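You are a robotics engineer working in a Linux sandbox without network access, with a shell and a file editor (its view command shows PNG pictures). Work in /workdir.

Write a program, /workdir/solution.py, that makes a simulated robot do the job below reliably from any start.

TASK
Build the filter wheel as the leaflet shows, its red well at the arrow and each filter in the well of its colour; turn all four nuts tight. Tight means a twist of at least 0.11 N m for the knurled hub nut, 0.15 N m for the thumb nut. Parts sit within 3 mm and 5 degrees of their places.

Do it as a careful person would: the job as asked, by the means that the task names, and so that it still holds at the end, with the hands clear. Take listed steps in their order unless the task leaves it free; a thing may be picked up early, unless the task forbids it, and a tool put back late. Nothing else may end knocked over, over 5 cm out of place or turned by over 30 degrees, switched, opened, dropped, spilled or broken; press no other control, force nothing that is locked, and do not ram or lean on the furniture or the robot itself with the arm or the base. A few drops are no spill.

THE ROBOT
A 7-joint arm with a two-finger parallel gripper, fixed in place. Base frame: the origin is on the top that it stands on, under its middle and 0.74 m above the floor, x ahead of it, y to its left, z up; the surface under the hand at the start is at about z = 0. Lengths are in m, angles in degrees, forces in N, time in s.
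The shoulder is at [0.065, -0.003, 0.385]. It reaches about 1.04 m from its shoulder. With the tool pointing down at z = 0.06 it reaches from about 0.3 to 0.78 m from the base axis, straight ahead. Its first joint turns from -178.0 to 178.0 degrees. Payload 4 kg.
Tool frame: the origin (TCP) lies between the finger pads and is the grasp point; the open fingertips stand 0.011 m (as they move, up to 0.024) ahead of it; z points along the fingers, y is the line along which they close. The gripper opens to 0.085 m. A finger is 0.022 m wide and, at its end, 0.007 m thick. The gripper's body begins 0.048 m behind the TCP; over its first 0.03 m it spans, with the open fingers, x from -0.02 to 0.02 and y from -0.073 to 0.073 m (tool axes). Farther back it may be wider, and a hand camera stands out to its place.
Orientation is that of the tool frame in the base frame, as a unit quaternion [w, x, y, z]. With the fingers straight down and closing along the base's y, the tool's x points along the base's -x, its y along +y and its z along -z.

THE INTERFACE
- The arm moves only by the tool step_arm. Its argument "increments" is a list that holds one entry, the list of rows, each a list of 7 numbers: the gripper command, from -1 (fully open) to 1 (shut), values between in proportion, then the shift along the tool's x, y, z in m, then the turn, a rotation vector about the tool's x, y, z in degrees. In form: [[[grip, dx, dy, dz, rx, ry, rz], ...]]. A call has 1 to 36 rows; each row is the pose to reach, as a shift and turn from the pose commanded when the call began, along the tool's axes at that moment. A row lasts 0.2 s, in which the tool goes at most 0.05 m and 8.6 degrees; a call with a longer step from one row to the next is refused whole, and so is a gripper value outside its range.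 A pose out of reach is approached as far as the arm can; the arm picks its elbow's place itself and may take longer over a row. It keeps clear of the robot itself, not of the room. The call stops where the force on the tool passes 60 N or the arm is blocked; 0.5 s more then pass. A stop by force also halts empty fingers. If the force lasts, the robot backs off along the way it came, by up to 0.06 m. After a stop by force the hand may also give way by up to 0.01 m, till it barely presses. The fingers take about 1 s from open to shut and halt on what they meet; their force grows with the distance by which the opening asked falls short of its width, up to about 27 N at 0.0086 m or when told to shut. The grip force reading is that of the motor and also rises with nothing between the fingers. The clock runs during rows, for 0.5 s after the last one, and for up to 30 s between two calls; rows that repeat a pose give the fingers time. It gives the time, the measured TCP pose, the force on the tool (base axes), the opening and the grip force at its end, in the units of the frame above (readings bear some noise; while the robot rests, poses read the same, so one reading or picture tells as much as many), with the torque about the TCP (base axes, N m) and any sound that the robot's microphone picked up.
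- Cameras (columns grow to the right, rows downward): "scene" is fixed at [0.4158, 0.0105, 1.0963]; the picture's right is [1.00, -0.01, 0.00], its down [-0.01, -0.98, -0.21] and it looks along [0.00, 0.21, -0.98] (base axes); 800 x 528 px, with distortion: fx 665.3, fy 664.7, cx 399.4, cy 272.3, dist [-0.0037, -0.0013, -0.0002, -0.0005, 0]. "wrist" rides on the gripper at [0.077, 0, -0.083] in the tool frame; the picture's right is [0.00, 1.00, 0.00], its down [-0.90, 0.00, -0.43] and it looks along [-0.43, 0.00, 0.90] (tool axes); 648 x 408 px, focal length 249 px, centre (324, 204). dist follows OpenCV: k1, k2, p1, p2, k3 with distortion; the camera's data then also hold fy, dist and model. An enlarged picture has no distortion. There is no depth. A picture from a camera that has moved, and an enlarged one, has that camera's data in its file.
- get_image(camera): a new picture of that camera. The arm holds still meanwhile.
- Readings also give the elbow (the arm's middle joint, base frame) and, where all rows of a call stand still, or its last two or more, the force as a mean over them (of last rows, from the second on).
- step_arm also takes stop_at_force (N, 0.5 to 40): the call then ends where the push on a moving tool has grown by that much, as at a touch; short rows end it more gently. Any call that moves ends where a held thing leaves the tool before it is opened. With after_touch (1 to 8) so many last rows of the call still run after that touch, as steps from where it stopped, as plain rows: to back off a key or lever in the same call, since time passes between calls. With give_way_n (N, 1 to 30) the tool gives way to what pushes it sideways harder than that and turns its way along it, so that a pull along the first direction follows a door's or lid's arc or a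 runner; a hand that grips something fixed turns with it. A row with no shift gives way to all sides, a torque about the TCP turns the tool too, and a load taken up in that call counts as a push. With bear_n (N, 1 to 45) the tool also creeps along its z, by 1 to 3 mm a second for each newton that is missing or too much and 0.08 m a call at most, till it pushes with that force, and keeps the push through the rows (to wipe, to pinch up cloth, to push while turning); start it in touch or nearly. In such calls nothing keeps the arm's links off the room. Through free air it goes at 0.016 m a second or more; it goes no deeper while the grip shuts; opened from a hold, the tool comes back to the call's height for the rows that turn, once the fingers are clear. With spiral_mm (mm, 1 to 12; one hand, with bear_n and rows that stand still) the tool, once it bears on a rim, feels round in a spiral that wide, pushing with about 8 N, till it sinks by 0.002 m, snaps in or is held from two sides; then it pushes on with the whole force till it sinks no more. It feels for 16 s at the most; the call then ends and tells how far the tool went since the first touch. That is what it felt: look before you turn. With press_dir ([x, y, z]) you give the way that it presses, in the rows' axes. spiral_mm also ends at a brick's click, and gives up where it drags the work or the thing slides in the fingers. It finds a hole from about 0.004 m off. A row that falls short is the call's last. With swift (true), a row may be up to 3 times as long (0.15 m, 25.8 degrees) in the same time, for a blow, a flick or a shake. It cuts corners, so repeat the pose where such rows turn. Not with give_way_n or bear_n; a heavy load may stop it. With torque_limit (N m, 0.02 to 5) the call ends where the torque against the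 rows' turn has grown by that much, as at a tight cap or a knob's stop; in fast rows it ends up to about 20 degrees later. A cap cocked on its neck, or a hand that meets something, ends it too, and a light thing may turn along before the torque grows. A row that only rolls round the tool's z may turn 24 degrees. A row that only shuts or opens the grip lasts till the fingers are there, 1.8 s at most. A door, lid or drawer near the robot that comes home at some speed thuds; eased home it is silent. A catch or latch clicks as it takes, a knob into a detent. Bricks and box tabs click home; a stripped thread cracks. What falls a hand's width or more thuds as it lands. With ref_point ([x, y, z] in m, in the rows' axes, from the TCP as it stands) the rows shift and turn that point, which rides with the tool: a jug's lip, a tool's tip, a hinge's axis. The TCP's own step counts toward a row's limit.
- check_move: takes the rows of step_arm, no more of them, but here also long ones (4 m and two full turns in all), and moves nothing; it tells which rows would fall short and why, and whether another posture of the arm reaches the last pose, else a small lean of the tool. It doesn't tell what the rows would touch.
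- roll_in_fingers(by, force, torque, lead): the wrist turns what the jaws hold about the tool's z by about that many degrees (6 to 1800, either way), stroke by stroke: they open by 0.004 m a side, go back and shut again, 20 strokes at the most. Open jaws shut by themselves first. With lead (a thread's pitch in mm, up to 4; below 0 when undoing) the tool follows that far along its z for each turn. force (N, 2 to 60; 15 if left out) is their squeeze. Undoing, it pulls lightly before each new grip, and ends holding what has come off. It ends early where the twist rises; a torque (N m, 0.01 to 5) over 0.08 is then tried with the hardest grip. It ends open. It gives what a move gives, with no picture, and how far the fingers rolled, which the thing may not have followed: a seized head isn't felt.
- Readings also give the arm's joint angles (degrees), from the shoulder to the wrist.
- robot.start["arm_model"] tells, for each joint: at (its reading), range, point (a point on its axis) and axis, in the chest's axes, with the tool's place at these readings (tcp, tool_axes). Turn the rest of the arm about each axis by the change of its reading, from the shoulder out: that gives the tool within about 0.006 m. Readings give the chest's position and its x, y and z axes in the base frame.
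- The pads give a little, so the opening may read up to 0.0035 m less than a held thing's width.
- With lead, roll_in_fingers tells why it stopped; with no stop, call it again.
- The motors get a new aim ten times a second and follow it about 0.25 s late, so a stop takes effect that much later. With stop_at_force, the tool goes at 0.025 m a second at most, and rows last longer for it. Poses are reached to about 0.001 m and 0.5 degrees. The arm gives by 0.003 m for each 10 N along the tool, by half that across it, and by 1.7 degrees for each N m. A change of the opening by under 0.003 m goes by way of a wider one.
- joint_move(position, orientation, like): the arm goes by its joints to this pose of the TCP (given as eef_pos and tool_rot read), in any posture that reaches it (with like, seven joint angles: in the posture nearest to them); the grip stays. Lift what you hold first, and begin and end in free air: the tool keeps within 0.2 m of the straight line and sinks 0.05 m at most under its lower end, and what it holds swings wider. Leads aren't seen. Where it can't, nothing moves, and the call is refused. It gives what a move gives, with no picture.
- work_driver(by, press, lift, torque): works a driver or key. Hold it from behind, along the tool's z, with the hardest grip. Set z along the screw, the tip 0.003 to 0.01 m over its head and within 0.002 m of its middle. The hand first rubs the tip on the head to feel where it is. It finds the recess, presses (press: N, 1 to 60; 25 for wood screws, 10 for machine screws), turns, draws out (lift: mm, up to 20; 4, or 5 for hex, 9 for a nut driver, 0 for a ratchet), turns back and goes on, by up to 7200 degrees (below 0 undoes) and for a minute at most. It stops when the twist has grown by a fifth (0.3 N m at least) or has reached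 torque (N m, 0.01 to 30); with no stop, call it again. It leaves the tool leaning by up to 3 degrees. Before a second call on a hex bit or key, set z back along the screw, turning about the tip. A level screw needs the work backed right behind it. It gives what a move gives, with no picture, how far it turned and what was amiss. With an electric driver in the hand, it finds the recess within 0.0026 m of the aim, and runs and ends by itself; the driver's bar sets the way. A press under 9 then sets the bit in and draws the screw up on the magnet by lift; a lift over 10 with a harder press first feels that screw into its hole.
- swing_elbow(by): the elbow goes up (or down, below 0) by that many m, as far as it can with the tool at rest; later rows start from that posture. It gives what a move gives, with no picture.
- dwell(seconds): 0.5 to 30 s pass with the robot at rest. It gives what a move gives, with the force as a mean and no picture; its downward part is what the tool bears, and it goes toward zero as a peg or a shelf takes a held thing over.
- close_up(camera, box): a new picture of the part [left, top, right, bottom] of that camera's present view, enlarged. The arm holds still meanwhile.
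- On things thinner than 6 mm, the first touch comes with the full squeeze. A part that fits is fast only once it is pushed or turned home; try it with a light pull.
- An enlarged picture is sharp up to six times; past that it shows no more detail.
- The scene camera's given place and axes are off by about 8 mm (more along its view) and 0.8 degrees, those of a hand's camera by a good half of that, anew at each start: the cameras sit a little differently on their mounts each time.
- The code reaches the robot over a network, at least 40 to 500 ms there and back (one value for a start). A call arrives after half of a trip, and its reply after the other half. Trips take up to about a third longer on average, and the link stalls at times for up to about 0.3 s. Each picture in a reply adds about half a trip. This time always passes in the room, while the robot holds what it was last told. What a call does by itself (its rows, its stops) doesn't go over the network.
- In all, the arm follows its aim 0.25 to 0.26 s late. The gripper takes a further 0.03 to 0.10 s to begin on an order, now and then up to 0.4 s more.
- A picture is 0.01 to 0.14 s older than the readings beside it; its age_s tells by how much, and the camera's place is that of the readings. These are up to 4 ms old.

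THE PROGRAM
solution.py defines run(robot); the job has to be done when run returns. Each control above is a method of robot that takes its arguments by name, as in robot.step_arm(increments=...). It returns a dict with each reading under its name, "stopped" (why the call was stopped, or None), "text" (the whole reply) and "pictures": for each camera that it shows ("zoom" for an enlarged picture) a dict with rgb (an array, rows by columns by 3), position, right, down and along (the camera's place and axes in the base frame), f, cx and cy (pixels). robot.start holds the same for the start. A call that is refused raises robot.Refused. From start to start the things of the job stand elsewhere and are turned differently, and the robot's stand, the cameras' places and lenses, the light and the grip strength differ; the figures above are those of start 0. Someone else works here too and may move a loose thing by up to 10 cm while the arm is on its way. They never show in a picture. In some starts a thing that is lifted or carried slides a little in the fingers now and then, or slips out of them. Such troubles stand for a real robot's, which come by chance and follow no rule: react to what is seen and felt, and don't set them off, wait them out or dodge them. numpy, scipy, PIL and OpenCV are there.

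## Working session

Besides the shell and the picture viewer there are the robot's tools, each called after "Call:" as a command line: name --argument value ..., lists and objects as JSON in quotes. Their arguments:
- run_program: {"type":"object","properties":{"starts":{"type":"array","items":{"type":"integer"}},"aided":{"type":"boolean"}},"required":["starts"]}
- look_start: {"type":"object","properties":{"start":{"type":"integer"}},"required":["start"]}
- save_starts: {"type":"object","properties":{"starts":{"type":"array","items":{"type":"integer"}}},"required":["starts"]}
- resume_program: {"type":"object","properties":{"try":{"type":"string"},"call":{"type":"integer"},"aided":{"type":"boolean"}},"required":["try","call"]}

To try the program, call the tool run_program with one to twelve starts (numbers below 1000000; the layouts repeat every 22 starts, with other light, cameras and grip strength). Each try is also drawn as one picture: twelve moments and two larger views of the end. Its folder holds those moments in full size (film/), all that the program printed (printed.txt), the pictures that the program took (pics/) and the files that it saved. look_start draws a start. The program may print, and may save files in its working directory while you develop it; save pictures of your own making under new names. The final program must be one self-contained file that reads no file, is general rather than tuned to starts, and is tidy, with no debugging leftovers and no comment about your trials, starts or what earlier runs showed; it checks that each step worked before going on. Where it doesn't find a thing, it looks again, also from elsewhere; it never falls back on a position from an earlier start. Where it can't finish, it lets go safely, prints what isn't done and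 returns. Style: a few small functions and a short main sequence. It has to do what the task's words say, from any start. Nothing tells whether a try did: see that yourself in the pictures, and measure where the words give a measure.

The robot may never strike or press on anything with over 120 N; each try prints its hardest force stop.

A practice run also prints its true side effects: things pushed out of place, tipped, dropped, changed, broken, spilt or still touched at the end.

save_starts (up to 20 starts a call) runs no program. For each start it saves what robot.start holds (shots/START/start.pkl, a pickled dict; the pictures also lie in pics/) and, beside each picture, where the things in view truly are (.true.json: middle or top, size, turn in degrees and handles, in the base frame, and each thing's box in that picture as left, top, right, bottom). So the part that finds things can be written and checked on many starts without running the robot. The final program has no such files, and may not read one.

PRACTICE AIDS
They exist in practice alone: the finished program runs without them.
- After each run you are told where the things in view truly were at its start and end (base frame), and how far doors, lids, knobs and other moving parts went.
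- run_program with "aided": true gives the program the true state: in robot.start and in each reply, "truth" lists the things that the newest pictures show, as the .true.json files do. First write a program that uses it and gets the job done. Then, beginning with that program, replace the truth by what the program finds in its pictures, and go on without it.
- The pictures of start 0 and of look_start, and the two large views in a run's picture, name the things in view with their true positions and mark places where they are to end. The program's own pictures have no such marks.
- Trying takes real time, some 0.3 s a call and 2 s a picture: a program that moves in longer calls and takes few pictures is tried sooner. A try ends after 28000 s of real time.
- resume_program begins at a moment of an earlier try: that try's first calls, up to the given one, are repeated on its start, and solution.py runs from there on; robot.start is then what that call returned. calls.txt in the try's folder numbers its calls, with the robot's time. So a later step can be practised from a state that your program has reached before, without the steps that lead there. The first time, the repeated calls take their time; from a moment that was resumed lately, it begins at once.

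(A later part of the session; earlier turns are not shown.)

```bash
cd /workdir && ls && wc -l solution.py && cat final.py && awk 'length>125' solution.py | wc -l
```

```text
__pycache__
bearings.py
body.py
build.sh
c1.py
c2.py
c3.py
cal.pkl
cal5.npy
dev.py
drops.py
drops2.py
drops3.py
drops4.py
drops5.py
e1.py
e2.py
e3.py
e4.py
e5.py
e6.py
e7.py
ed.py
explib.py
final.py
fix1.py
fix2.py
fix3.py
fix4.py
fix5.py
h1.py
h2.py
h3.py
l1.py
l2.py
l2a.txt
l2b.txt
l3.py
mont.py
old
p1.py
p2.py
p3.py
p4.py
pics
pv.py
pv2.py
rp.py
runs
s1.py
s1a.txt
s1b.txt
short.py
shots
solution.py
src
start0
t1.py
t10.py
t11.py
t2.py
t3.py
t3b.py
t4.py
t5.py
t6.py
t7.py
t8.py
t9.py
tab.py
torq.py
tumble.py
u1.py
u10.py
u11.py
u2.py
u3.py
u4.py
u5.py
u6.py
u7.py
u8.py
u9.py
v
vis0.py
1810 solution.py
"""Writes the tidy solution.py from src/."""
import glob, re, ast
s = ''.join(open(f).read() for f in sorted(glob.glob('/workdir/src/[a-e]_*.py')))
s = re.sub(r'(?m)^( *)if DEBUG:\n(\1 +.*\n)+', '', s)
s = re.sub(r'(?m)^( *except Setback) as trouble:\n *log\(.*\n', r'\1:\n', s)
s = re.sub(r'(?m)^ *log\(.*\n', '', s)
s = s.replace("print(f'{step.name}: {trouble}', arm.reply['t'], arm.pose.point, arm.width)", "print(f'{step.name}: {trouble}.')")
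s = s.replace("    touched = arm.feel(pose.shifted(-8 * MM * UP), 4, 1.5 * MM)", "    arm.feel(pose.shifted(-8 * MM * UP), 4, 1.5 * MM)")
s = re.sub(r'\n+(# -{20})', r'\n\n\n\1', s).rstrip() + '\n'
assert not re.search(r'(?<![.\w])log\(|DEBUG|truth|clock\(|true_state|test_torque', s)
tree = ast.parse(s)
open('/workdir/solution.py', 'w').write(s)
names = [n.id for n in ast.walk(tree) if isinstance(n, ast.Name) and isinstance(n.ctx, ast.Load)] + [n.attr for n in ast.walk(tree) if isinstance(n, ast.Attribute)]
for n in ast.walk(tree):
    if isinstance(n, (ast.FunctionDef, ast.ClassDef)) and n.name not in names and n.name not in ('run', '__init__'): print('unused def', n.name)
    if isinstance(n, (ast.Import, ast.ImportFrom)):
        for a in n.names:
            if (a.asname or a.name) not in names: print('unused import', a.name)
    if isinstance(n, ast.FunctionDef):
        loads = {m.id for m in ast.walk(n) if isinstance(m, ast.Name) and isinstance(m.ctx, ast.Load)}
        for m in ast.walk(n):
            v = m.id if isinstance(m, ast.Name) and isinstance(m.ctx, ast.Store) else m.arg if isinstance(m, ast.arg) else None
            if v and v not in loads and v != '_': print('unused local', n.name, v)
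        if n.end_lineno - n.lineno > 26: print('long', n.name, n.end_lineno - n.lineno + 1)
for n in tree.body:
    if isinstance(n, ast.Assign):
        for m in ast.walk(n):
            if isinstance(m, ast.Name) and isinstance(m.ctx, ast.Store) and m.id not in names: print('unused const', m.id)
import builtins, symtable
top = symtable.symtable(s, 'solution.py', 'exec'); known = {x.get_name() for x in top.get_symbols() if x.is_assigned() or x.is_imported() or x.is_namespace()} | set(dir(builtins))
def walk(t):
    for x in t.get_symbols():
        if x.is_global() and x.get_name() not in known: print('undefined', t.get_name(), x.get_name())
    for c in t.get_children(): walk(c)
walk(top)
L = s.split('\n'); print(len(L), 'lines; over 125:', [i + 1 for i, l in enumerate(L) if len(l) > 125], max(map(len, L)))
18
```

```bash
cd /workdir && sed -n 1,620p solution.py
```

```text
"""Builds the filter wheel model: finds the parts, stacks them as the leaflet shows, tightens the nuts.

Lengths are in metres and angles in degrees unless a name says otherwise.
"""
import copy
from dataclasses import dataclass, replace
from functools import cached_property, partial

import cv2
import numpy as np
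from scipy import ndimage
from scipy.optimize import least_squares
from scipy.spatial.transform import Rotation

MM = 0.001
UP = np.array([0.0, 0.0, 1.0])


# ------------------------------------------------------------------ the kit

@dataclass(frozen=True)
class Kind:
    """Shape of a kind of part, in mm."""
    radius: float       # of its footprint
    height: float
    rings: tuple        # (radius, height) of the round edges seen from above, the bore's last
    face: tuple         # (radius, height) at which its colour shows
    colours: tuple
    grip: tuple         # width between the pads, and height of the fingertips over its foot
    body: tuple         # (radius, bottom, top) of its cylinders, the widest first
    leans: tuple = ()   # how far from upright it can come to rest after a fall


CELL_COLOURS = ('green', 'yellow', 'red', 'white', 'purple', 'blue')
KINDS = {
    'bush': Kind(11, 12, ((10.7, 12), (7.0, 12)), (9, 12), ('orange', 'yellow'), (22, 3), ((10.8, 0, 12),), (90,)),
    'wheel': Kind(64, 18, ((64, 9), (12.8, 18), (6.5, 18)), (21, 9), ('black',), (26, 11), ((64, 0, 9.3), (12.8, 9.3, 18))),
    'cell': Kind(14, 15, ((13.8, 15), (11.2, 15)), (12.5, 15), CELL_COLOURS, (28, 8), ((13.9, 0, 15),), (90,)),
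    'disc': Kind(33, 13, ((33, 3), (12.6, 13), (6.5, 13)), (20, 3), ('white',), (25.5, 5), ((33, 0, 3), (12.6, 3, 13))),
    'hub nut': Kind(13, 12, ((12.6, 12), (3.7, 12)), (9, 12), ('red',), (26, 3), ((12.7, 0, 12),), (90,)),
    'spacer': Kind(8, 37.4, ((7.7, 37.4), (3.8, 37.4)), (6, 37.4), ('white',), (16, 22), ((7.8, 0, 37.4),), (90,)),
    'cover': Kind(21.4, 18.4, ((21.4, 18.4), (16.4, 18.4)), (19, 18.4), ('black',), (42.5, 8.5), ((21.4, 6.5, 18.4),)),
    'thumb nut': Kind(11.5, 13, ((11.2, 13), (3.7, 13)), (9, 13), ('yellow', 'orange', 'white'), (23, 4),
                      ((11.3, 5, 13), (7.8, 0, 5)), (55, 90, 180)),
}

LARGE = ('wheel', 'disc', 'cover')      # the parts that are a plate with a hub
KEYED = ('wheel', 'cover')      # the parts whose yaw matters
CLAMPS = ('disc', 'hub nut', 'cover')   # those that go on only with the wheel's red well at the arrow

# The base's frame has its origin under the spindle, and the arrow on its -y axis.
BASE_TOP = 16 * MM
BASE_HALF = np.array([94.55, 93.1]) * MM
BASE_MIDDLE = np.array([0, 1.6, 0]) * MM
SENSOR = np.array([0, -43.9, 16.9]) * MM
POSTS = np.array([[0, 78, 0], [-75, -55, 0], [75, -55, 0]]) * MM
WELL_ANGLES = {'red': -90, 'yellow': -30, 'green': 30, 'blue': 90, 'purple': 150, 'white': 210}
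WELL_CIRCLE = 44 * MM
WHEEL_SEAT = 28 * MM
COVER_PLATE = 6 * MM
COVER_MIDDLE, COVER_HALF = np.array([0, 11, 0]) * MM, np.array([87.9, 79]) * MM
COVER_CORNERS = COVER_MIDDLE + np.array([[-1, -1, 0], [1, -1, 0], [1, 1, 0], [-1, 1, 0]]) * np.r_[COVER_HALF, 0]
BOARD_WIDTH, BOARD_LENGTH, BOARD_LEAN = 0.412, 0.296, 30.7


# ------------------------------------------------------------------ geometry

def wrap(angle):
    return (angle + 180) % 360 - 180


def unit(angle):
    """Level unit vectors at these headings."""
    a = np.radians(angle)
    return np.stack([np.cos(a), np.sin(a), 0 * a], -1)


def bearing(vector):
    return np.degrees(np.arctan2(vector[1], vector[0]))


def apart(a, b):
    """Distance on the table."""
    return np.linalg.norm(np.asarray(a)[..., :2] - np.asarray(b)[..., :2], axis=-1)


def turned(vectors, yaw):
    yaw = np.asarray(yaw, float)[..., None] if np.ndim(yaw) else yaw
    v = np.asarray(vectors, float)
    return v[..., :1] * unit(yaw) + v[..., 1:2] * unit(yaw + 90) + v[..., 2:] * UP


def placed(points, pose):
    """Points of a thing's own frame at the pose (x, y, yaw), or at each of many poses."""
    pose = np.asarray(pose, float)
    origin = pose * [1, 1, 0]
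    return turned(points, pose[..., 2]) + (origin[:, None] if pose.ndim > 1 else origin)


def ring(centre, radius, count=40):
    """A level circle as an edge: its points and its direction at each."""
    angles = np.arange(count) * 360 / count
    return np.stack([np.asarray(centre) + radius * unit(angles), unit(angles + 90)])


def line(a, b, count=24):
    a, b = np.asarray(a, float), np.asarray(b, float)
    return np.stack([np.linspace(a, b, count), np.tile((b - a) / np.linalg.norm(b - a), (count, 1))])


def polygon(corners, count):
    return joined(line(corners[i - 1], corners[i], count) for i in range(len(corners)))


def joined(edges):
    return np.concatenate(list(edges), 1)


def edges_at(edges, pose):
    return placed(edges[0], pose), turned(edges[1], np.asarray(pose)[..., 2])


def combinations(*ranges):
    return np.stack(np.meshgrid(*ranges, indexing='ij'), -1).reshape(-1, len(ranges))


def best_of(score, *ranges):
    """Grid search: the best combination of values from the ranges, and its score."""
    grid = combinations(*ranges)
    scores = np.concatenate([score(chunk) for chunk in np.array_split(grid, len(grid) // 2000 + 1)])
    return grid[np.argmax(scores)], scores.max()


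def span(middle, half, step):
    count = round(half / step)
    return middle + step * np.arange(-count, count + 1)


# ------------------------------------------------------------------ pictures

class Picture:
    """An undistorted picture and the pose of its camera."""

    def __init__(self, raw, position, mount=np.zeros(6)):
        self.rgb = raw['rgb'].astype(np.float32)
        self.focal, self.centre = raw['f'], np.array([raw['cx'], raw['cy']]) - 0.5
        axes = np.stack([raw['right'], raw['down'], raw['along']], 1)
        self.given = np.array(position, float), Rotation.from_matrix(axes).as_matrix()
        self.correct(mount)

    @cached_property
    def tensor(self):
        return edge_tensor(self.rgb, 1.0)

    def correct(self, mount):
        """Applies the camera's mounting error: a shift and a turn (radians) in its own axes."""
        position, axes = self.given
        self.position = position + axes @ mount[:3]
        self.axes = axes @ Rotation.from_rotvec(mount[3:6]).as_matrix()

    def project(self, points):
        local = (points - self.position) @ self.axes
        return local[..., :2] / np.maximum(local[..., 2:], 1e-3) * self.focal + self.centre

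    def on_level(self, pixels, z):
        rays = np.insert((np.asarray(pixels) - self.centre) / self.focal, 2, 1, -1) @ self.axes.T
        return self.position + rays * (z - self.position[2]) / np.minimum(rays[..., 2:], -0.1)

    def shows(self, points, border=3):
        pixels = self.project(points)
        return np.all((pixels > border) & (pixels < np.array(self.rgb.shape[1::-1]) - border), -1)

    def sample(self, points, image=None):
        return lookup(self.rgb if image is None else image, self.project(points))

    def pixel_size(self, point):
        return np.linalg.norm(point - self.position) / self.focal

    def normals(self, points, directions):
        step = self.project(points + 0.1 * MM * directions) - self.project(points)
        step /= np.linalg.norm(step, axis=-1, keepdims=True) + 1e-12
        return step[..., ::-1] * [1, -1]

    def expected_tensor(self, points, directions):
        x, y = np.moveaxis(self.normals(points, directions), -1, 0)
        return np.stack([x * x - y * y, 2 * x * y], -1)

    def edge_score(self, points, directions):
        """Up to 1: how well the picture's edges follow these directions at these points."""
        return (self.sample(points, self.tensor) * self.expected_tensor(points, directions)).sum(-1).mean(-1)

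    def nearest_edges(self, points, directions, reach):
        """The strongest edge within reach of each point: its pixel, its normal and a weight."""
        pixels, normals = self.project(points), self.normals(points, directions)
        size = self.pixel_size(points.mean(0))
        offsets = span(0, max(2, reach / size) + 1, 0.25)
        across = pixels[:, None] + offsets[:, None] * normals[:, None]
        along = normals[:, None, ::-1] * [1, -1]
        profile = np.mean([lookup(self.rgb, across + k * along) for k in (-1, 0, 1)], 0)
        slope = np.linalg.norm(ndimage.gaussian_filter1d(profile, 3, axis=1, order=1), axis=2) * 4
        peak = slope[:, 1:-1].argmax(1) + 1
        before, top, after = (slope[np.arange(len(peak)), peak + k] for k in (-1, 0, 1))
        shift = offsets[peak] + np.clip(0.125 * (after - before) / np.maximum(2 * top - before - after, 1e-6), -0.2, 0.2)
        found = (peak > 3) & (peak < len(offsets) - 4) & (top > 2.5) & self.shows(points)
        return pixels + shift[:, None] * normals, normals, found * size / MM

    def with_pixels(self, rgb):
        other = copy.copy(self)
        other.rgb = rgb
        vars(other).pop('tensor', None)
        return other

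    def patch(self, point, size, count=160):
        """A square of the view round a point, with pixels of this size there."""
        scale = self.pixel_size(point) / size
        corner = self.project(point) * scale - count / 2
        other = self.with_pixels(cv2.warpAffine(cv2.GaussianBlur(self.rgb, (0, 0), 0.4 / scale), np.c_[scale * np.eye(2), -corner],
                                                (count, count), borderMode=cv2.BORDER_REPLICATE))
        other.focal, other.centre = self.focal * scale, self.centre * scale - corner
        return other

    def blue_only(self):
        """The same view with nothing but how much bluer than red each pixel is."""
        return self.with_pixels(np.dstack([0.3 * (self.rgb[..., 2] - self.rgb[..., 0])] * 3))


def lookup(image, pixels):
    """The image's values at these pixels, 0 outside it."""
    flat = np.clip(pixels.reshape(-1, 2), -9, 9999).astype(np.float32)
    padded = np.resize(flat, (len(flat) // 1024 + 1, 1024, 2))
    values = cv2.remap(image, padded, None, cv2.INTER_LINEAR)
    return values.reshape((-1,) + image.shape[2:])[:len(flat)].reshape(pixels.shape[:-1] + image.shape[2:])


def edge_tensor(rgb, blur):
    """Cosine and sine of twice each pixel's edge normal, faded out where the contrast is faint."""
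    image = cv2.GaussianBlur(np.log(rgb + 40), (0, 0), blur)
    gx, gy = cv2.Sobel(image, -1, 1, 0) / 8, cv2.Sobel(image, -1, 0, 1) / 8
    xx, xy, yy = (gx * gx).sum(2), (gx * gy).sum(2), (gy * gy).sum(2)
    return np.dstack([xx - yy, 2 * xy]) / (cv2.dilate(xx + yy, np.ones((3, 3))) * 0.8 + 0.02 ** 2)[..., None]


def fit(pictures, model, guess, scale, reaches):
    """Refines the parameters of model(parameters, picture) -> edges till these lie on the pictures' edges.

    Gives the parameters, and for each edge point whether a picture's edge runs through it.
    """
    values = np.array(guess, float)
    for reach in reaches:
        seen = [picture.nearest_edges(*model(values, picture), reach) for picture in pictures]

        def misses(trial):
            parts = []
            for picture, (pixels, normals, weights) in zip(pictures, seen):
                points = model(trial, picture)[0]
                parts.append(((picture.project(points) - pixels) * normals).sum(1) * weights)
            return np.concatenate(parts + [0.02 * (trial - guess) / scale])

        result = least_squares(misses, values, loss='cauchy', f_scale=reach / MM / 4, x_scale=scale, max_nfev=15)
        values = result.x
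    used = np.concatenate([weights for _, _, weights in seen]) > 0
    return values, used & (np.abs(result.fun[:len(used)]) < 0.5)


# ------------------------------------------------------------------ finding things

@dataclass(eq=False)
class Thing:
    kind: str
    pose: np.ndarray    # x, y, yaw
    colour: str
    score: float
    lean: float = 0.0   # of its axis from upright, toward the yaw
    floor: float = 0.0  # the height of what it rests on

    @property
    def foot(self):
        return np.r_[self.pose[:2], self.floor]

    @property
    def axes(self):
        return Rotation.from_euler('yz', [self.lean, self.pose[2]], degrees=True).as_matrix()

    @property
    def middle(self):
        """Of a large part's hub, or of a small part's widest cylinder."""
        if self.kind in LARGE:
            return self.foot + UP * np.mean(KINDS[self.kind].body[-1][1:]) * MM
        radius, *ends = body_of(self.kind).T
        lean = np.radians(self.lean)
        return self.foot + UP * np.max(radius * np.sin(lean) - np.array(ends) * np.cos(lean))


@dataclass
class Sighting:
    """How a part differs from where it should be, as a hand with this heading sees it."""
    heading: float
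    score: float
    ahead: float        # mm
    aside: float        # mm
    turn: float = 0.0
    pitch: float = 0.0

    @property
    def change(self):
        """Of the pose (x, y, yaw)."""
        return turned([self.ahead, self.aside, 0], self.heading) * MM + UP * self.turn

    def agrees(self, within):
        return self.score > 0.25 and np.hypot(self.ahead, self.aside) < within and abs(self.turn) < 4.5


def colour_names(rgb, table):
    """Names the colour of each pixel, balanced against the table's grey."""
    hue, saturation, value = cv2.split(cv2.cvtColor(np.float32(rgb / np.maximum(table, 1)), cv2.COLOR_RGB2HSV))
    hues = np.array(['red', 'orange', 'yellow', 'green', 'blue', 'purple', 'red'])
    return np.where((saturation < 0.3) | (value < 0.25), np.where(value < 0.5, 'black', 'white'),
                    hues[np.searchsorted([15, 35, 80, 180, 250, 325], hue)])


def colour_name(samples, table):
    return str(colour_names(np.median(samples, 0)[None, None], table)[0, 0])


def table_colour(picture, point):
    around = joined(ring(point * [1, 1, 0], radius) for radius in (0.025, 0.05, 0.08, 0.11))[0]
    samples = picture.sample(around[picture.shows(around)])
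    grey = samples[(np.ptp(samples, axis=1) < 0.3 * samples.max(1, initial=1)) & (samples.sum(1) > 180)]
    bright = grey[grey.sum(1) >= np.median(grey.sum(1))] if len(grey) else np.full((1, 3), 170.0)
    return np.median(bright, 0)


def ring_kernels(radius, step):
    """Two kernels that sum an edge tensor round a circle."""
    offsets = span(0, radius + 3 * step, step)
    x, y = np.meshgrid(offsets, offsets)
    weight = np.exp(-0.5 * ((np.hypot(x, y) - radius) / (0.6 * step)) ** 2)
    angle = 2 * np.arctan2(y, x)
    return np.float32([np.cos(angle), np.sin(angle)]) * weight / weight.sum()


def well_place(colour):
    return WELL_CIRCLE * unit(WELL_ANGLES[colour])


def part_edges(kind):
    """The edges that a part shows from any side, in its own frame."""
    edges = [ring(UP * z * MM, radius * MM) for radius, z in KINDS[kind].rings]
    if kind == 'wheel':
        edges += [ring(well_place(colour) + UP * 9.3 * MM, 19.3 * MM, 24) for colour in WELL_ANGLES]
    if kind == 'cover':
        edges += [ring(SENSOR * [1, 1, 0] + UP * 13.4 * MM, radius * MM) for radius in (16.4, 12.7)]
    return joined(edges)


def silhouette(edge, eye, foot, top, outer=True):
    """The outline of a wall along an anticlockwise edge: its foot (mm) where it faces the eye, else its top."""
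    points, directions = edge
    facing = ((np.cross(directions, UP) * (eye - points)).sum(1) > 0) == outer
    return np.stack([points + UP * MM * np.where(facing, foot, top)[:, None], directions])


def close_edges(kind, eye):
    """The edges that a part shows to an eye close by, both in its own frame."""
    if kind == 'spacer':
        return joined(ring(UP * KINDS[kind].height * MM, radius * MM) for radius in (7.5, 4.4))
    if kind == 'cover':
        tubes = ((np.zeros(3), (21.4, 16.4), 18.4), (SENSOR * [1, 1, 0], (16.4, 12.7), 13.4))
        return joined([silhouette(polygon(COVER_CORNERS, 30), eye, 0, 5.8)]
                      + [silhouette(ring(centre, radius * MM), eye, 6.5, top, radius == radii[0])
                         for centre, radii, top in tubes for radius in radii])
    return part_edges(kind)


def flank_edges(picture, point, radius, height):
    """The two sides of an upright cylinder as this picture sees them."""
    across = radius * unit(bearing(picture.position - point) + 90)
    return joined(line(point + side, point + side + UP * height, 12) for side in (across, -across))


def wheel_yaw(picture, foot):
    """The wheel's yaw, from the colours of the rings round its wells."""
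    tints = {'red': (2, -1, -1), 'yellow': (1, 1, -2), 'green': (-1, 2, -1), 'blue': (-1.5, -0.5, 2), 'purple': (1, -2, 1)}
    points = joined(ring(well_place(colour) + UP * (foot[2] + 9.3 * MM), 17.4 * MM, 16) for colour in tints)[0]
    wanted = np.repeat(list(tints.values()), 16, 0)
    return best_of(lambda poses: (picture.sample(placed(points, poses)) * wanted).sum((1, 2)),
                   [foot[0]], [foot[1]], np.arange(-180, 180, 1.5))[0][2]


def face_colour(picture, thing):
    """The colour of an upright part or a leaning large one; None if the picture doesn't show it all round."""
    radius, height = np.array(KINDS[thing.kind].face) * MM
    face = ring(thing.foot - thing.middle + UP * height, radius)[0] @ thing.axes.T + thing.middle
    return colour_name(picture.sample(face), table_colour(picture, thing.foot)) if picture.shows(face).all() else None


def examine(picture, name, point, score):
    """Checks a ring pattern against the rest of that kind's looks. Gives the Thing, or None."""
    kind, pose = KINDS[name], point.copy()
    colour = face_colour(picture, Thing(name, point, None, score))
    if name == 'cell' and colour == 'white':    # glare can whiten a rim, but not the glass with it
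        colour = colour_name(picture.sample(ring(point + UP * 10 * MM, 5 * MM)[0]), table_colour(picture, point))
    if colour not in kind.colours:
        return None
    if name == 'wheel':
        pose[2] = wheel_yaw(picture, point)
    if name in KEYED:
        yaws = span(pose[2], 3 if name == 'wheel' else 180, 1)
        pose, score = best_of(lambda poses: picture.edge_score(*edges_at(part_edges(name), poses)),
                              [point[0]], [point[1]], yaws)
    if name == 'cell':
        score -= 0.4 * max(0, *(picture.edge_score(*ring(point + UP * 12 * MM, bore * MM)) for bore in (3.7, 7)))
    if name == 'spacer':
        score = 0.7 * score + 0.3 * picture.edge_score(*flank_edges(picture, point, 8 * MM, 30 * MM))
    if name == 'thumb nut' and colour == 'white':
        rim = ring(point + UP * 9 * MM, 11.5 * MM)[0]
        rim = rim[np.argsort(apart(rim, picture.position))[:10]]
        if colour_name(picture.sample(rim), table_colour(picture, point)) not in ('yellow', 'orange'):
            return None
    return Thing(name, pose, colour, float(score))


def ground_grid(picture, middle, half):
    """Points 1 mm apart on what the picture shows of a square of the table."""
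    corners = picture.on_level(np.array([[0, 0], [0, 1], [1, 0], [1, 1]]) * picture.rgb.shape[1::-1], 0.01)
    low = np.maximum(corners.min(0)[:2], middle[:2] - half)
    high = np.maximum(np.minimum(corners.max(0)[:2], middle[:2] + half), low + 0.03)
    x, y = np.meshgrid(np.arange(low[0], high[0], MM), np.arange(low[1], high[1], MM))
    return np.dstack([x, y, 0 * x])


def edges_from_above(picture, grid):
    """The edge tensor of the picture as laid on a level grid."""
    smooth = cv2.GaussianBlur(picture.rgb, (0, 0), 0.4 * MM / picture.pixel_size(grid.mean((0, 1))))
    return edge_tensor(picture.sample(grid, smooth), 0.6)


def find_parts(picture, middle, half):
    """All that looks like an upright part within a square of the table."""
    ground, tensors, things = ground_grid(picture, middle, half), {}, []
    for name, kind in KINDS.items():
        rings, score = kind.rings, 0
        for radius, z in rings:
            if z not in tensors:
                tensors[z] = edges_from_above(picture, ground + UP * z * MM)
            for plane, kernel in zip(cv2.split(tensors[z]), ring_kernels(radius * MM, MM)):
                score = score + cv2.filter2D(plane, -1, kernel, borderType=cv2.BORDER_CONSTANT) / len(rings)
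        peaks = (score > 0.3) & (score == cv2.dilate(score, np.ones((15, 15))))
        things += [examine(picture, name, point, value) for point, value in zip(ground[peaks], score[peaks])]
    return [thing for thing in things if thing and thing.score > 0.33]


def body_of(kind):
    """A large part's hub, or a small part's cylinders, with their ends counted from its middle."""
    body = np.array(KINDS[kind].body[-(kind in LARGE):]) * MM
    return body - body[0, 1:].mean() * np.array([0, 1, 1])


def footprint(thing):
    """Radius and height of an upright cylinder round the part."""
    radius, height = KINDS[thing.kind].radius * MM, KINDS[thing.kind].height * MM
    sine, cosine = np.sin(np.radians(thing.lean)), abs(np.cos(np.radians(thing.lean)))
    return np.hypot(radius, height / 2 * (thing.lean % 180 > 0)), height * cosine + 2 * radius * sine


def body_edges(thing, eye, gap=1.2 * MM):
    """The edges that a round part shows to an eye, however it lies."""
    body, bore = body_of(thing.kind), KINDS[thing.kind].rings[-1][0] * MM
    view = (eye - thing.middle) @ thing.axes / np.linalg.norm(eye - thing.middle)
    rims = [(radius, z) for radius, *ends in [*body, (bore, body[:, 1].min(), body[:, 2].max())] for z in ends]
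    flanks = [(radius * unit(bearing(view) + side), low, high) for radius, low, high in body for side in (-90, 90)]
    edges = joined([ring(UP * z, radius, round(2 * np.pi * radius / gap)) for radius, z in rims]
                   + [line(at + UP * low, at + UP * high, round((high - low) / gap)) for at, low, high in flanks])
    rays = edges[0, :, None, None] + np.array([0.7, 1.5, 3, 6, 10, 15])[:, None, None] * MM * view
    hidden = np.any((apart(rays, UP) < body[:, 0] - 1e-5) & (rays[..., 2] > body[:, 1]) & (rays[..., 2] < body[:, 2]), (1, 2))
    points, directions = edges[:, ~hidden & (np.abs(edges[1] @ view) < 0.87)] @ thing.axes.T
    return points + thing.middle, directions


def tint(rgb, table, colours):
    """For each pixel: above 0 where it has one of these colours, below where not, 0 where that can't be told from the table."""
    names, dark = colour_names(rgb, table), rgb.max(2) < 0.28 * table.max()
    if colours == ('white',):
        return -2 * np.float32(dark | ~np.isin(names, ('white', 'black')))
    if colours == ('black',):
        return np.float32(dark)
    return np.float32(np.where(names == 'white', -1.0 * (rgb.max(2) < 250), 2.0 * np.isin(names, colours) - 1))


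def body_maps(picture, colouring, thing):
    """For a round part with its middle at any pixel of a patch: the evidence in edges and colour, and the score."""
    size = picture.pixel_size(thing.middle)
    half = int(1.2 * np.linalg.norm(body_of(thing.kind)[:, :2], axis=1).max() / size) + 4
    corner, kernels = picture.project(thing.middle) - half, np.zeros((3, 2 * half + 1, 2 * half + 1), np.float32)
    edges = body_edges(thing, picture.position)
    columns, rows = np.clip(np.int32(picture.project(edges[0]) - corner + 0.5), 0, 2 * half).T
    np.add.at(kernels, (slice(2), rows, columns), picture.expected_tensor(*edges).T)
    for radius, *ends in body_of(thing.kind):
        rims = joined(ring(UP * z, radius, 24) for z in ends)[0] @ thing.axes.T + thing.middle
        cv2.fillConvexPoly(kernels[2], cv2.convexHull(np.int32((picture.project(rims) - corner) * 16)), 1, shift=4)
    cosine, sine, colour = (cv2.filter2D(plane, -1, kernel, borderType=cv2.BORDER_CONSTANT)
                            for plane, kernel in zip([*cv2.split(picture.tensor), colouring], kernels))
    return np.float32(np.dstack([cosine + sine - 0.3 * len(rows) + 0.2 * (size / MM) ** 2 * colour,
                                 (cosine + sine) / len(rows) + 0.2 * colour / kernels[2].sum()]))


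def match_body(views, guess, yaws, shifts):
    """The best of these yaws and shifts for a round part with its lean; and the evidence for it."""
    matches = []
    for yaw in yaws:
        thing = replace(guess, pose=np.r_[guess.pose[:2], yaw])
        evidence, scores = np.mean([picture.sample(thing.middle + shifts, body_maps(picture, colouring, thing))
                                    for picture, colouring in views], 0).T
        x, y, z = shifts[evidence.argmax()]
        best = replace(thing, pose=thing.pose + [x, y, 0], floor=thing.floor + z, score=scores[evidence.argmax()])
        matches.append((evidence.max(), best))
    return max(matches, key=lambda match: match[0])


def colours_of(part):
    """Those of its body or hub."""
    return {'cell': (part.colour,), 'wheel': ('white',)}.get(part.kind, KINDS[part.kind].colours)


def is_like(part, other):
    return part.kind == other.kind and colours_of(part) == colours_of(other)


def rests(kind):
    return 0, *KINDS[kind].leans


def resting_pose(pictures, guess, leans, shifts):
    """The part that is at one of these shifts from the guess, the way it lies. Two views also tell its height."""
    coarse, fine = [[(view, cv2.GaussianBlur(tint(view.rgb, table_colour(picture, guess.foot), colours_of(guess)), (0, 0), 1))
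                     for picture in pictures for view in [picture.patch(guess.middle, size * MM)]] for size in (0.7, 0.45)]
    nudges = combinations(span(0, 1.2, 0.3), span(0, 1.2, 0.3), span(0, 2 * (len(pictures) > 1), 0.5)) * MM
    matches = []
    for lean in leans:
        half = 180 * (lean % 180 > 0)
        _, thing = match_body(coarse, replace(guess, lean=lean), span(guess.pose[2], half, 10), shifts)
        matches.append(match_body(fine, thing, span(thing.pose[2], half / 20, 1.5), nudges))
    _, best = max(matches, key=lambda match: match[0] * (1.2 if match[1].lean in rests(guess.kind) else 1))
    return best if best.kind not in LARGE or face_colour(pictures[0], best) in KINDS[best.kind].colours else replace(best, score=0)


def around(reach, depth=0):
    """Shifts up to so many mm to the sides, and up or down."""
    return combinations(span(0, reach, 1), span(0, reach, 1), span(0, depth, 2)) * MM


def is_inverted(picture, nut):
    """Whether a nut has its underside up: the hub nut then shows the wider chamfer of its bore, a thumb nut its stem."""
    def rim(radius, reach):
        edge = ring(UP * KINDS[nut.kind].height * MM, radius * MM)
        return best_of(lambda poses: picture.edge_score(*edges_at(edge, poses)),
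                       *(span(middle, reach * MM, reach / 20 * MM) for middle in nut.pose[:2]), [0])[1]
    return rim(4.42, 0.8) > rim(3.92, 0.8) if nut.kind == 'hub nut' else rim(8, 2.5) > 0.5


def likely_spots(picture, middle, half, colours, known):
    """Small patches of these colours, or for white of any contrast, beside the known things; the clearest first."""
    grid = ground_grid(picture, middle, half) + UP * 10 * MM
    rgb, shown = picture.sample(grid), picture.shows(grid)
    table = table_colour(picture, grid.mean((0, 1)))
    marks = tint(rgb, table, colours)
    if colours == ('white',):
        grey = np.uint8(np.where(shown, rgb.mean(2), table.mean()))
        marks = marks + np.minimum(np.abs(np.log((grey + 20.0) / (cv2.medianBlur(grey, 41) + 20.0))) / 0.2, 1)
    for thing in known:
        shown &= apart(grid, thing.pose) > footprint(thing)[0] + 3 * MM
    smooth = cv2.GaussianBlur(np.float32(np.maximum(marks, 0) * shown), (0, 0), 12)
    xx, xy, yy = (cv2.Sobel(smooth, -1, 2 - k, k) * 36 for k in range(3))
    compact = -(xx + yy) / 2 - np.hypot((xx - yy) / 2, xy)    # the weaker curvature, which a long edge lacks
    peaks = (compact > 0.035) & (compact == cv2.dilate(compact, np.ones((21, 21))))
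    return grid[peaks][np.argsort(-compact[peaks])] * [1, 1, 0]


def rank(thing):
    """A large part wins over the rings that it bears."""
    return thing.score + 0.3 * (thing.kind in KEYED and thing.score > 0.45)


def covers(thing, other):
    return apart(thing.pose, other.pose) < 0.85 * (KINDS[thing.kind].radius + 8) * MM


def distinct(things):
    """Keeps the best reading of each spot."""
    kept = []
    for thing in sorted(things, key=rank, reverse=True):
        if not any(covers(other, thing) for other in kept):
            kept.append(thing)
    return kept


def sight(picture, kind, foot, yaw, sideways=3.2):
    """Compares a part that the hand camera sees from close by with the place where its foot should be."""
    heading, top = bearing(picture.given[1][:, 0]) + 90, UP * KINDS[kind].height * MM
    points, directions = (turned(part, yaw) for part in close_edges(kind, turned(picture.position - foot, -yaw)))
    shown = picture.shows(points + foot)

    def edges(ahead, aside, turn=0, pitch=0):
        spin = Rotation.from_rotvec(UP * turn + unit(heading + 90) * pitch, degrees=True).as_matrix()
        return (points[shown] - top) @ spin.T + top + foot + turned([ahead, aside, 0], heading) * MM, directions[shown] @ spin.T

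    def score(grid):
        return np.array([picture.edge_score(*edges(*row)) for row in grid])

    if shown.mean() < 0.3:
        return Sighting(heading, 0, 0, 0)
    rough, _ = best_of(score, span(0, 8, 0.4), span(0, sideways, 0.4))
    if kind in KEYED:
        rough, _ = best_of(score, [rough[0]], [rough[1]], span(0, 8, 0.25))
        rough, _ = best_of(score, span(rough[0], 2, 0.4), [rough[1]], span(rough[2], 0.5, 0.5), span(0, 10, 2))
    values, _ = fit([picture], lambda values, _: edges(*values), rough, np.ones(len(rough)), [0.9 * MM, 0.5 * MM])
    return Sighting(heading, score([values])[0], *values)


def base_edges(picture, pose):
```

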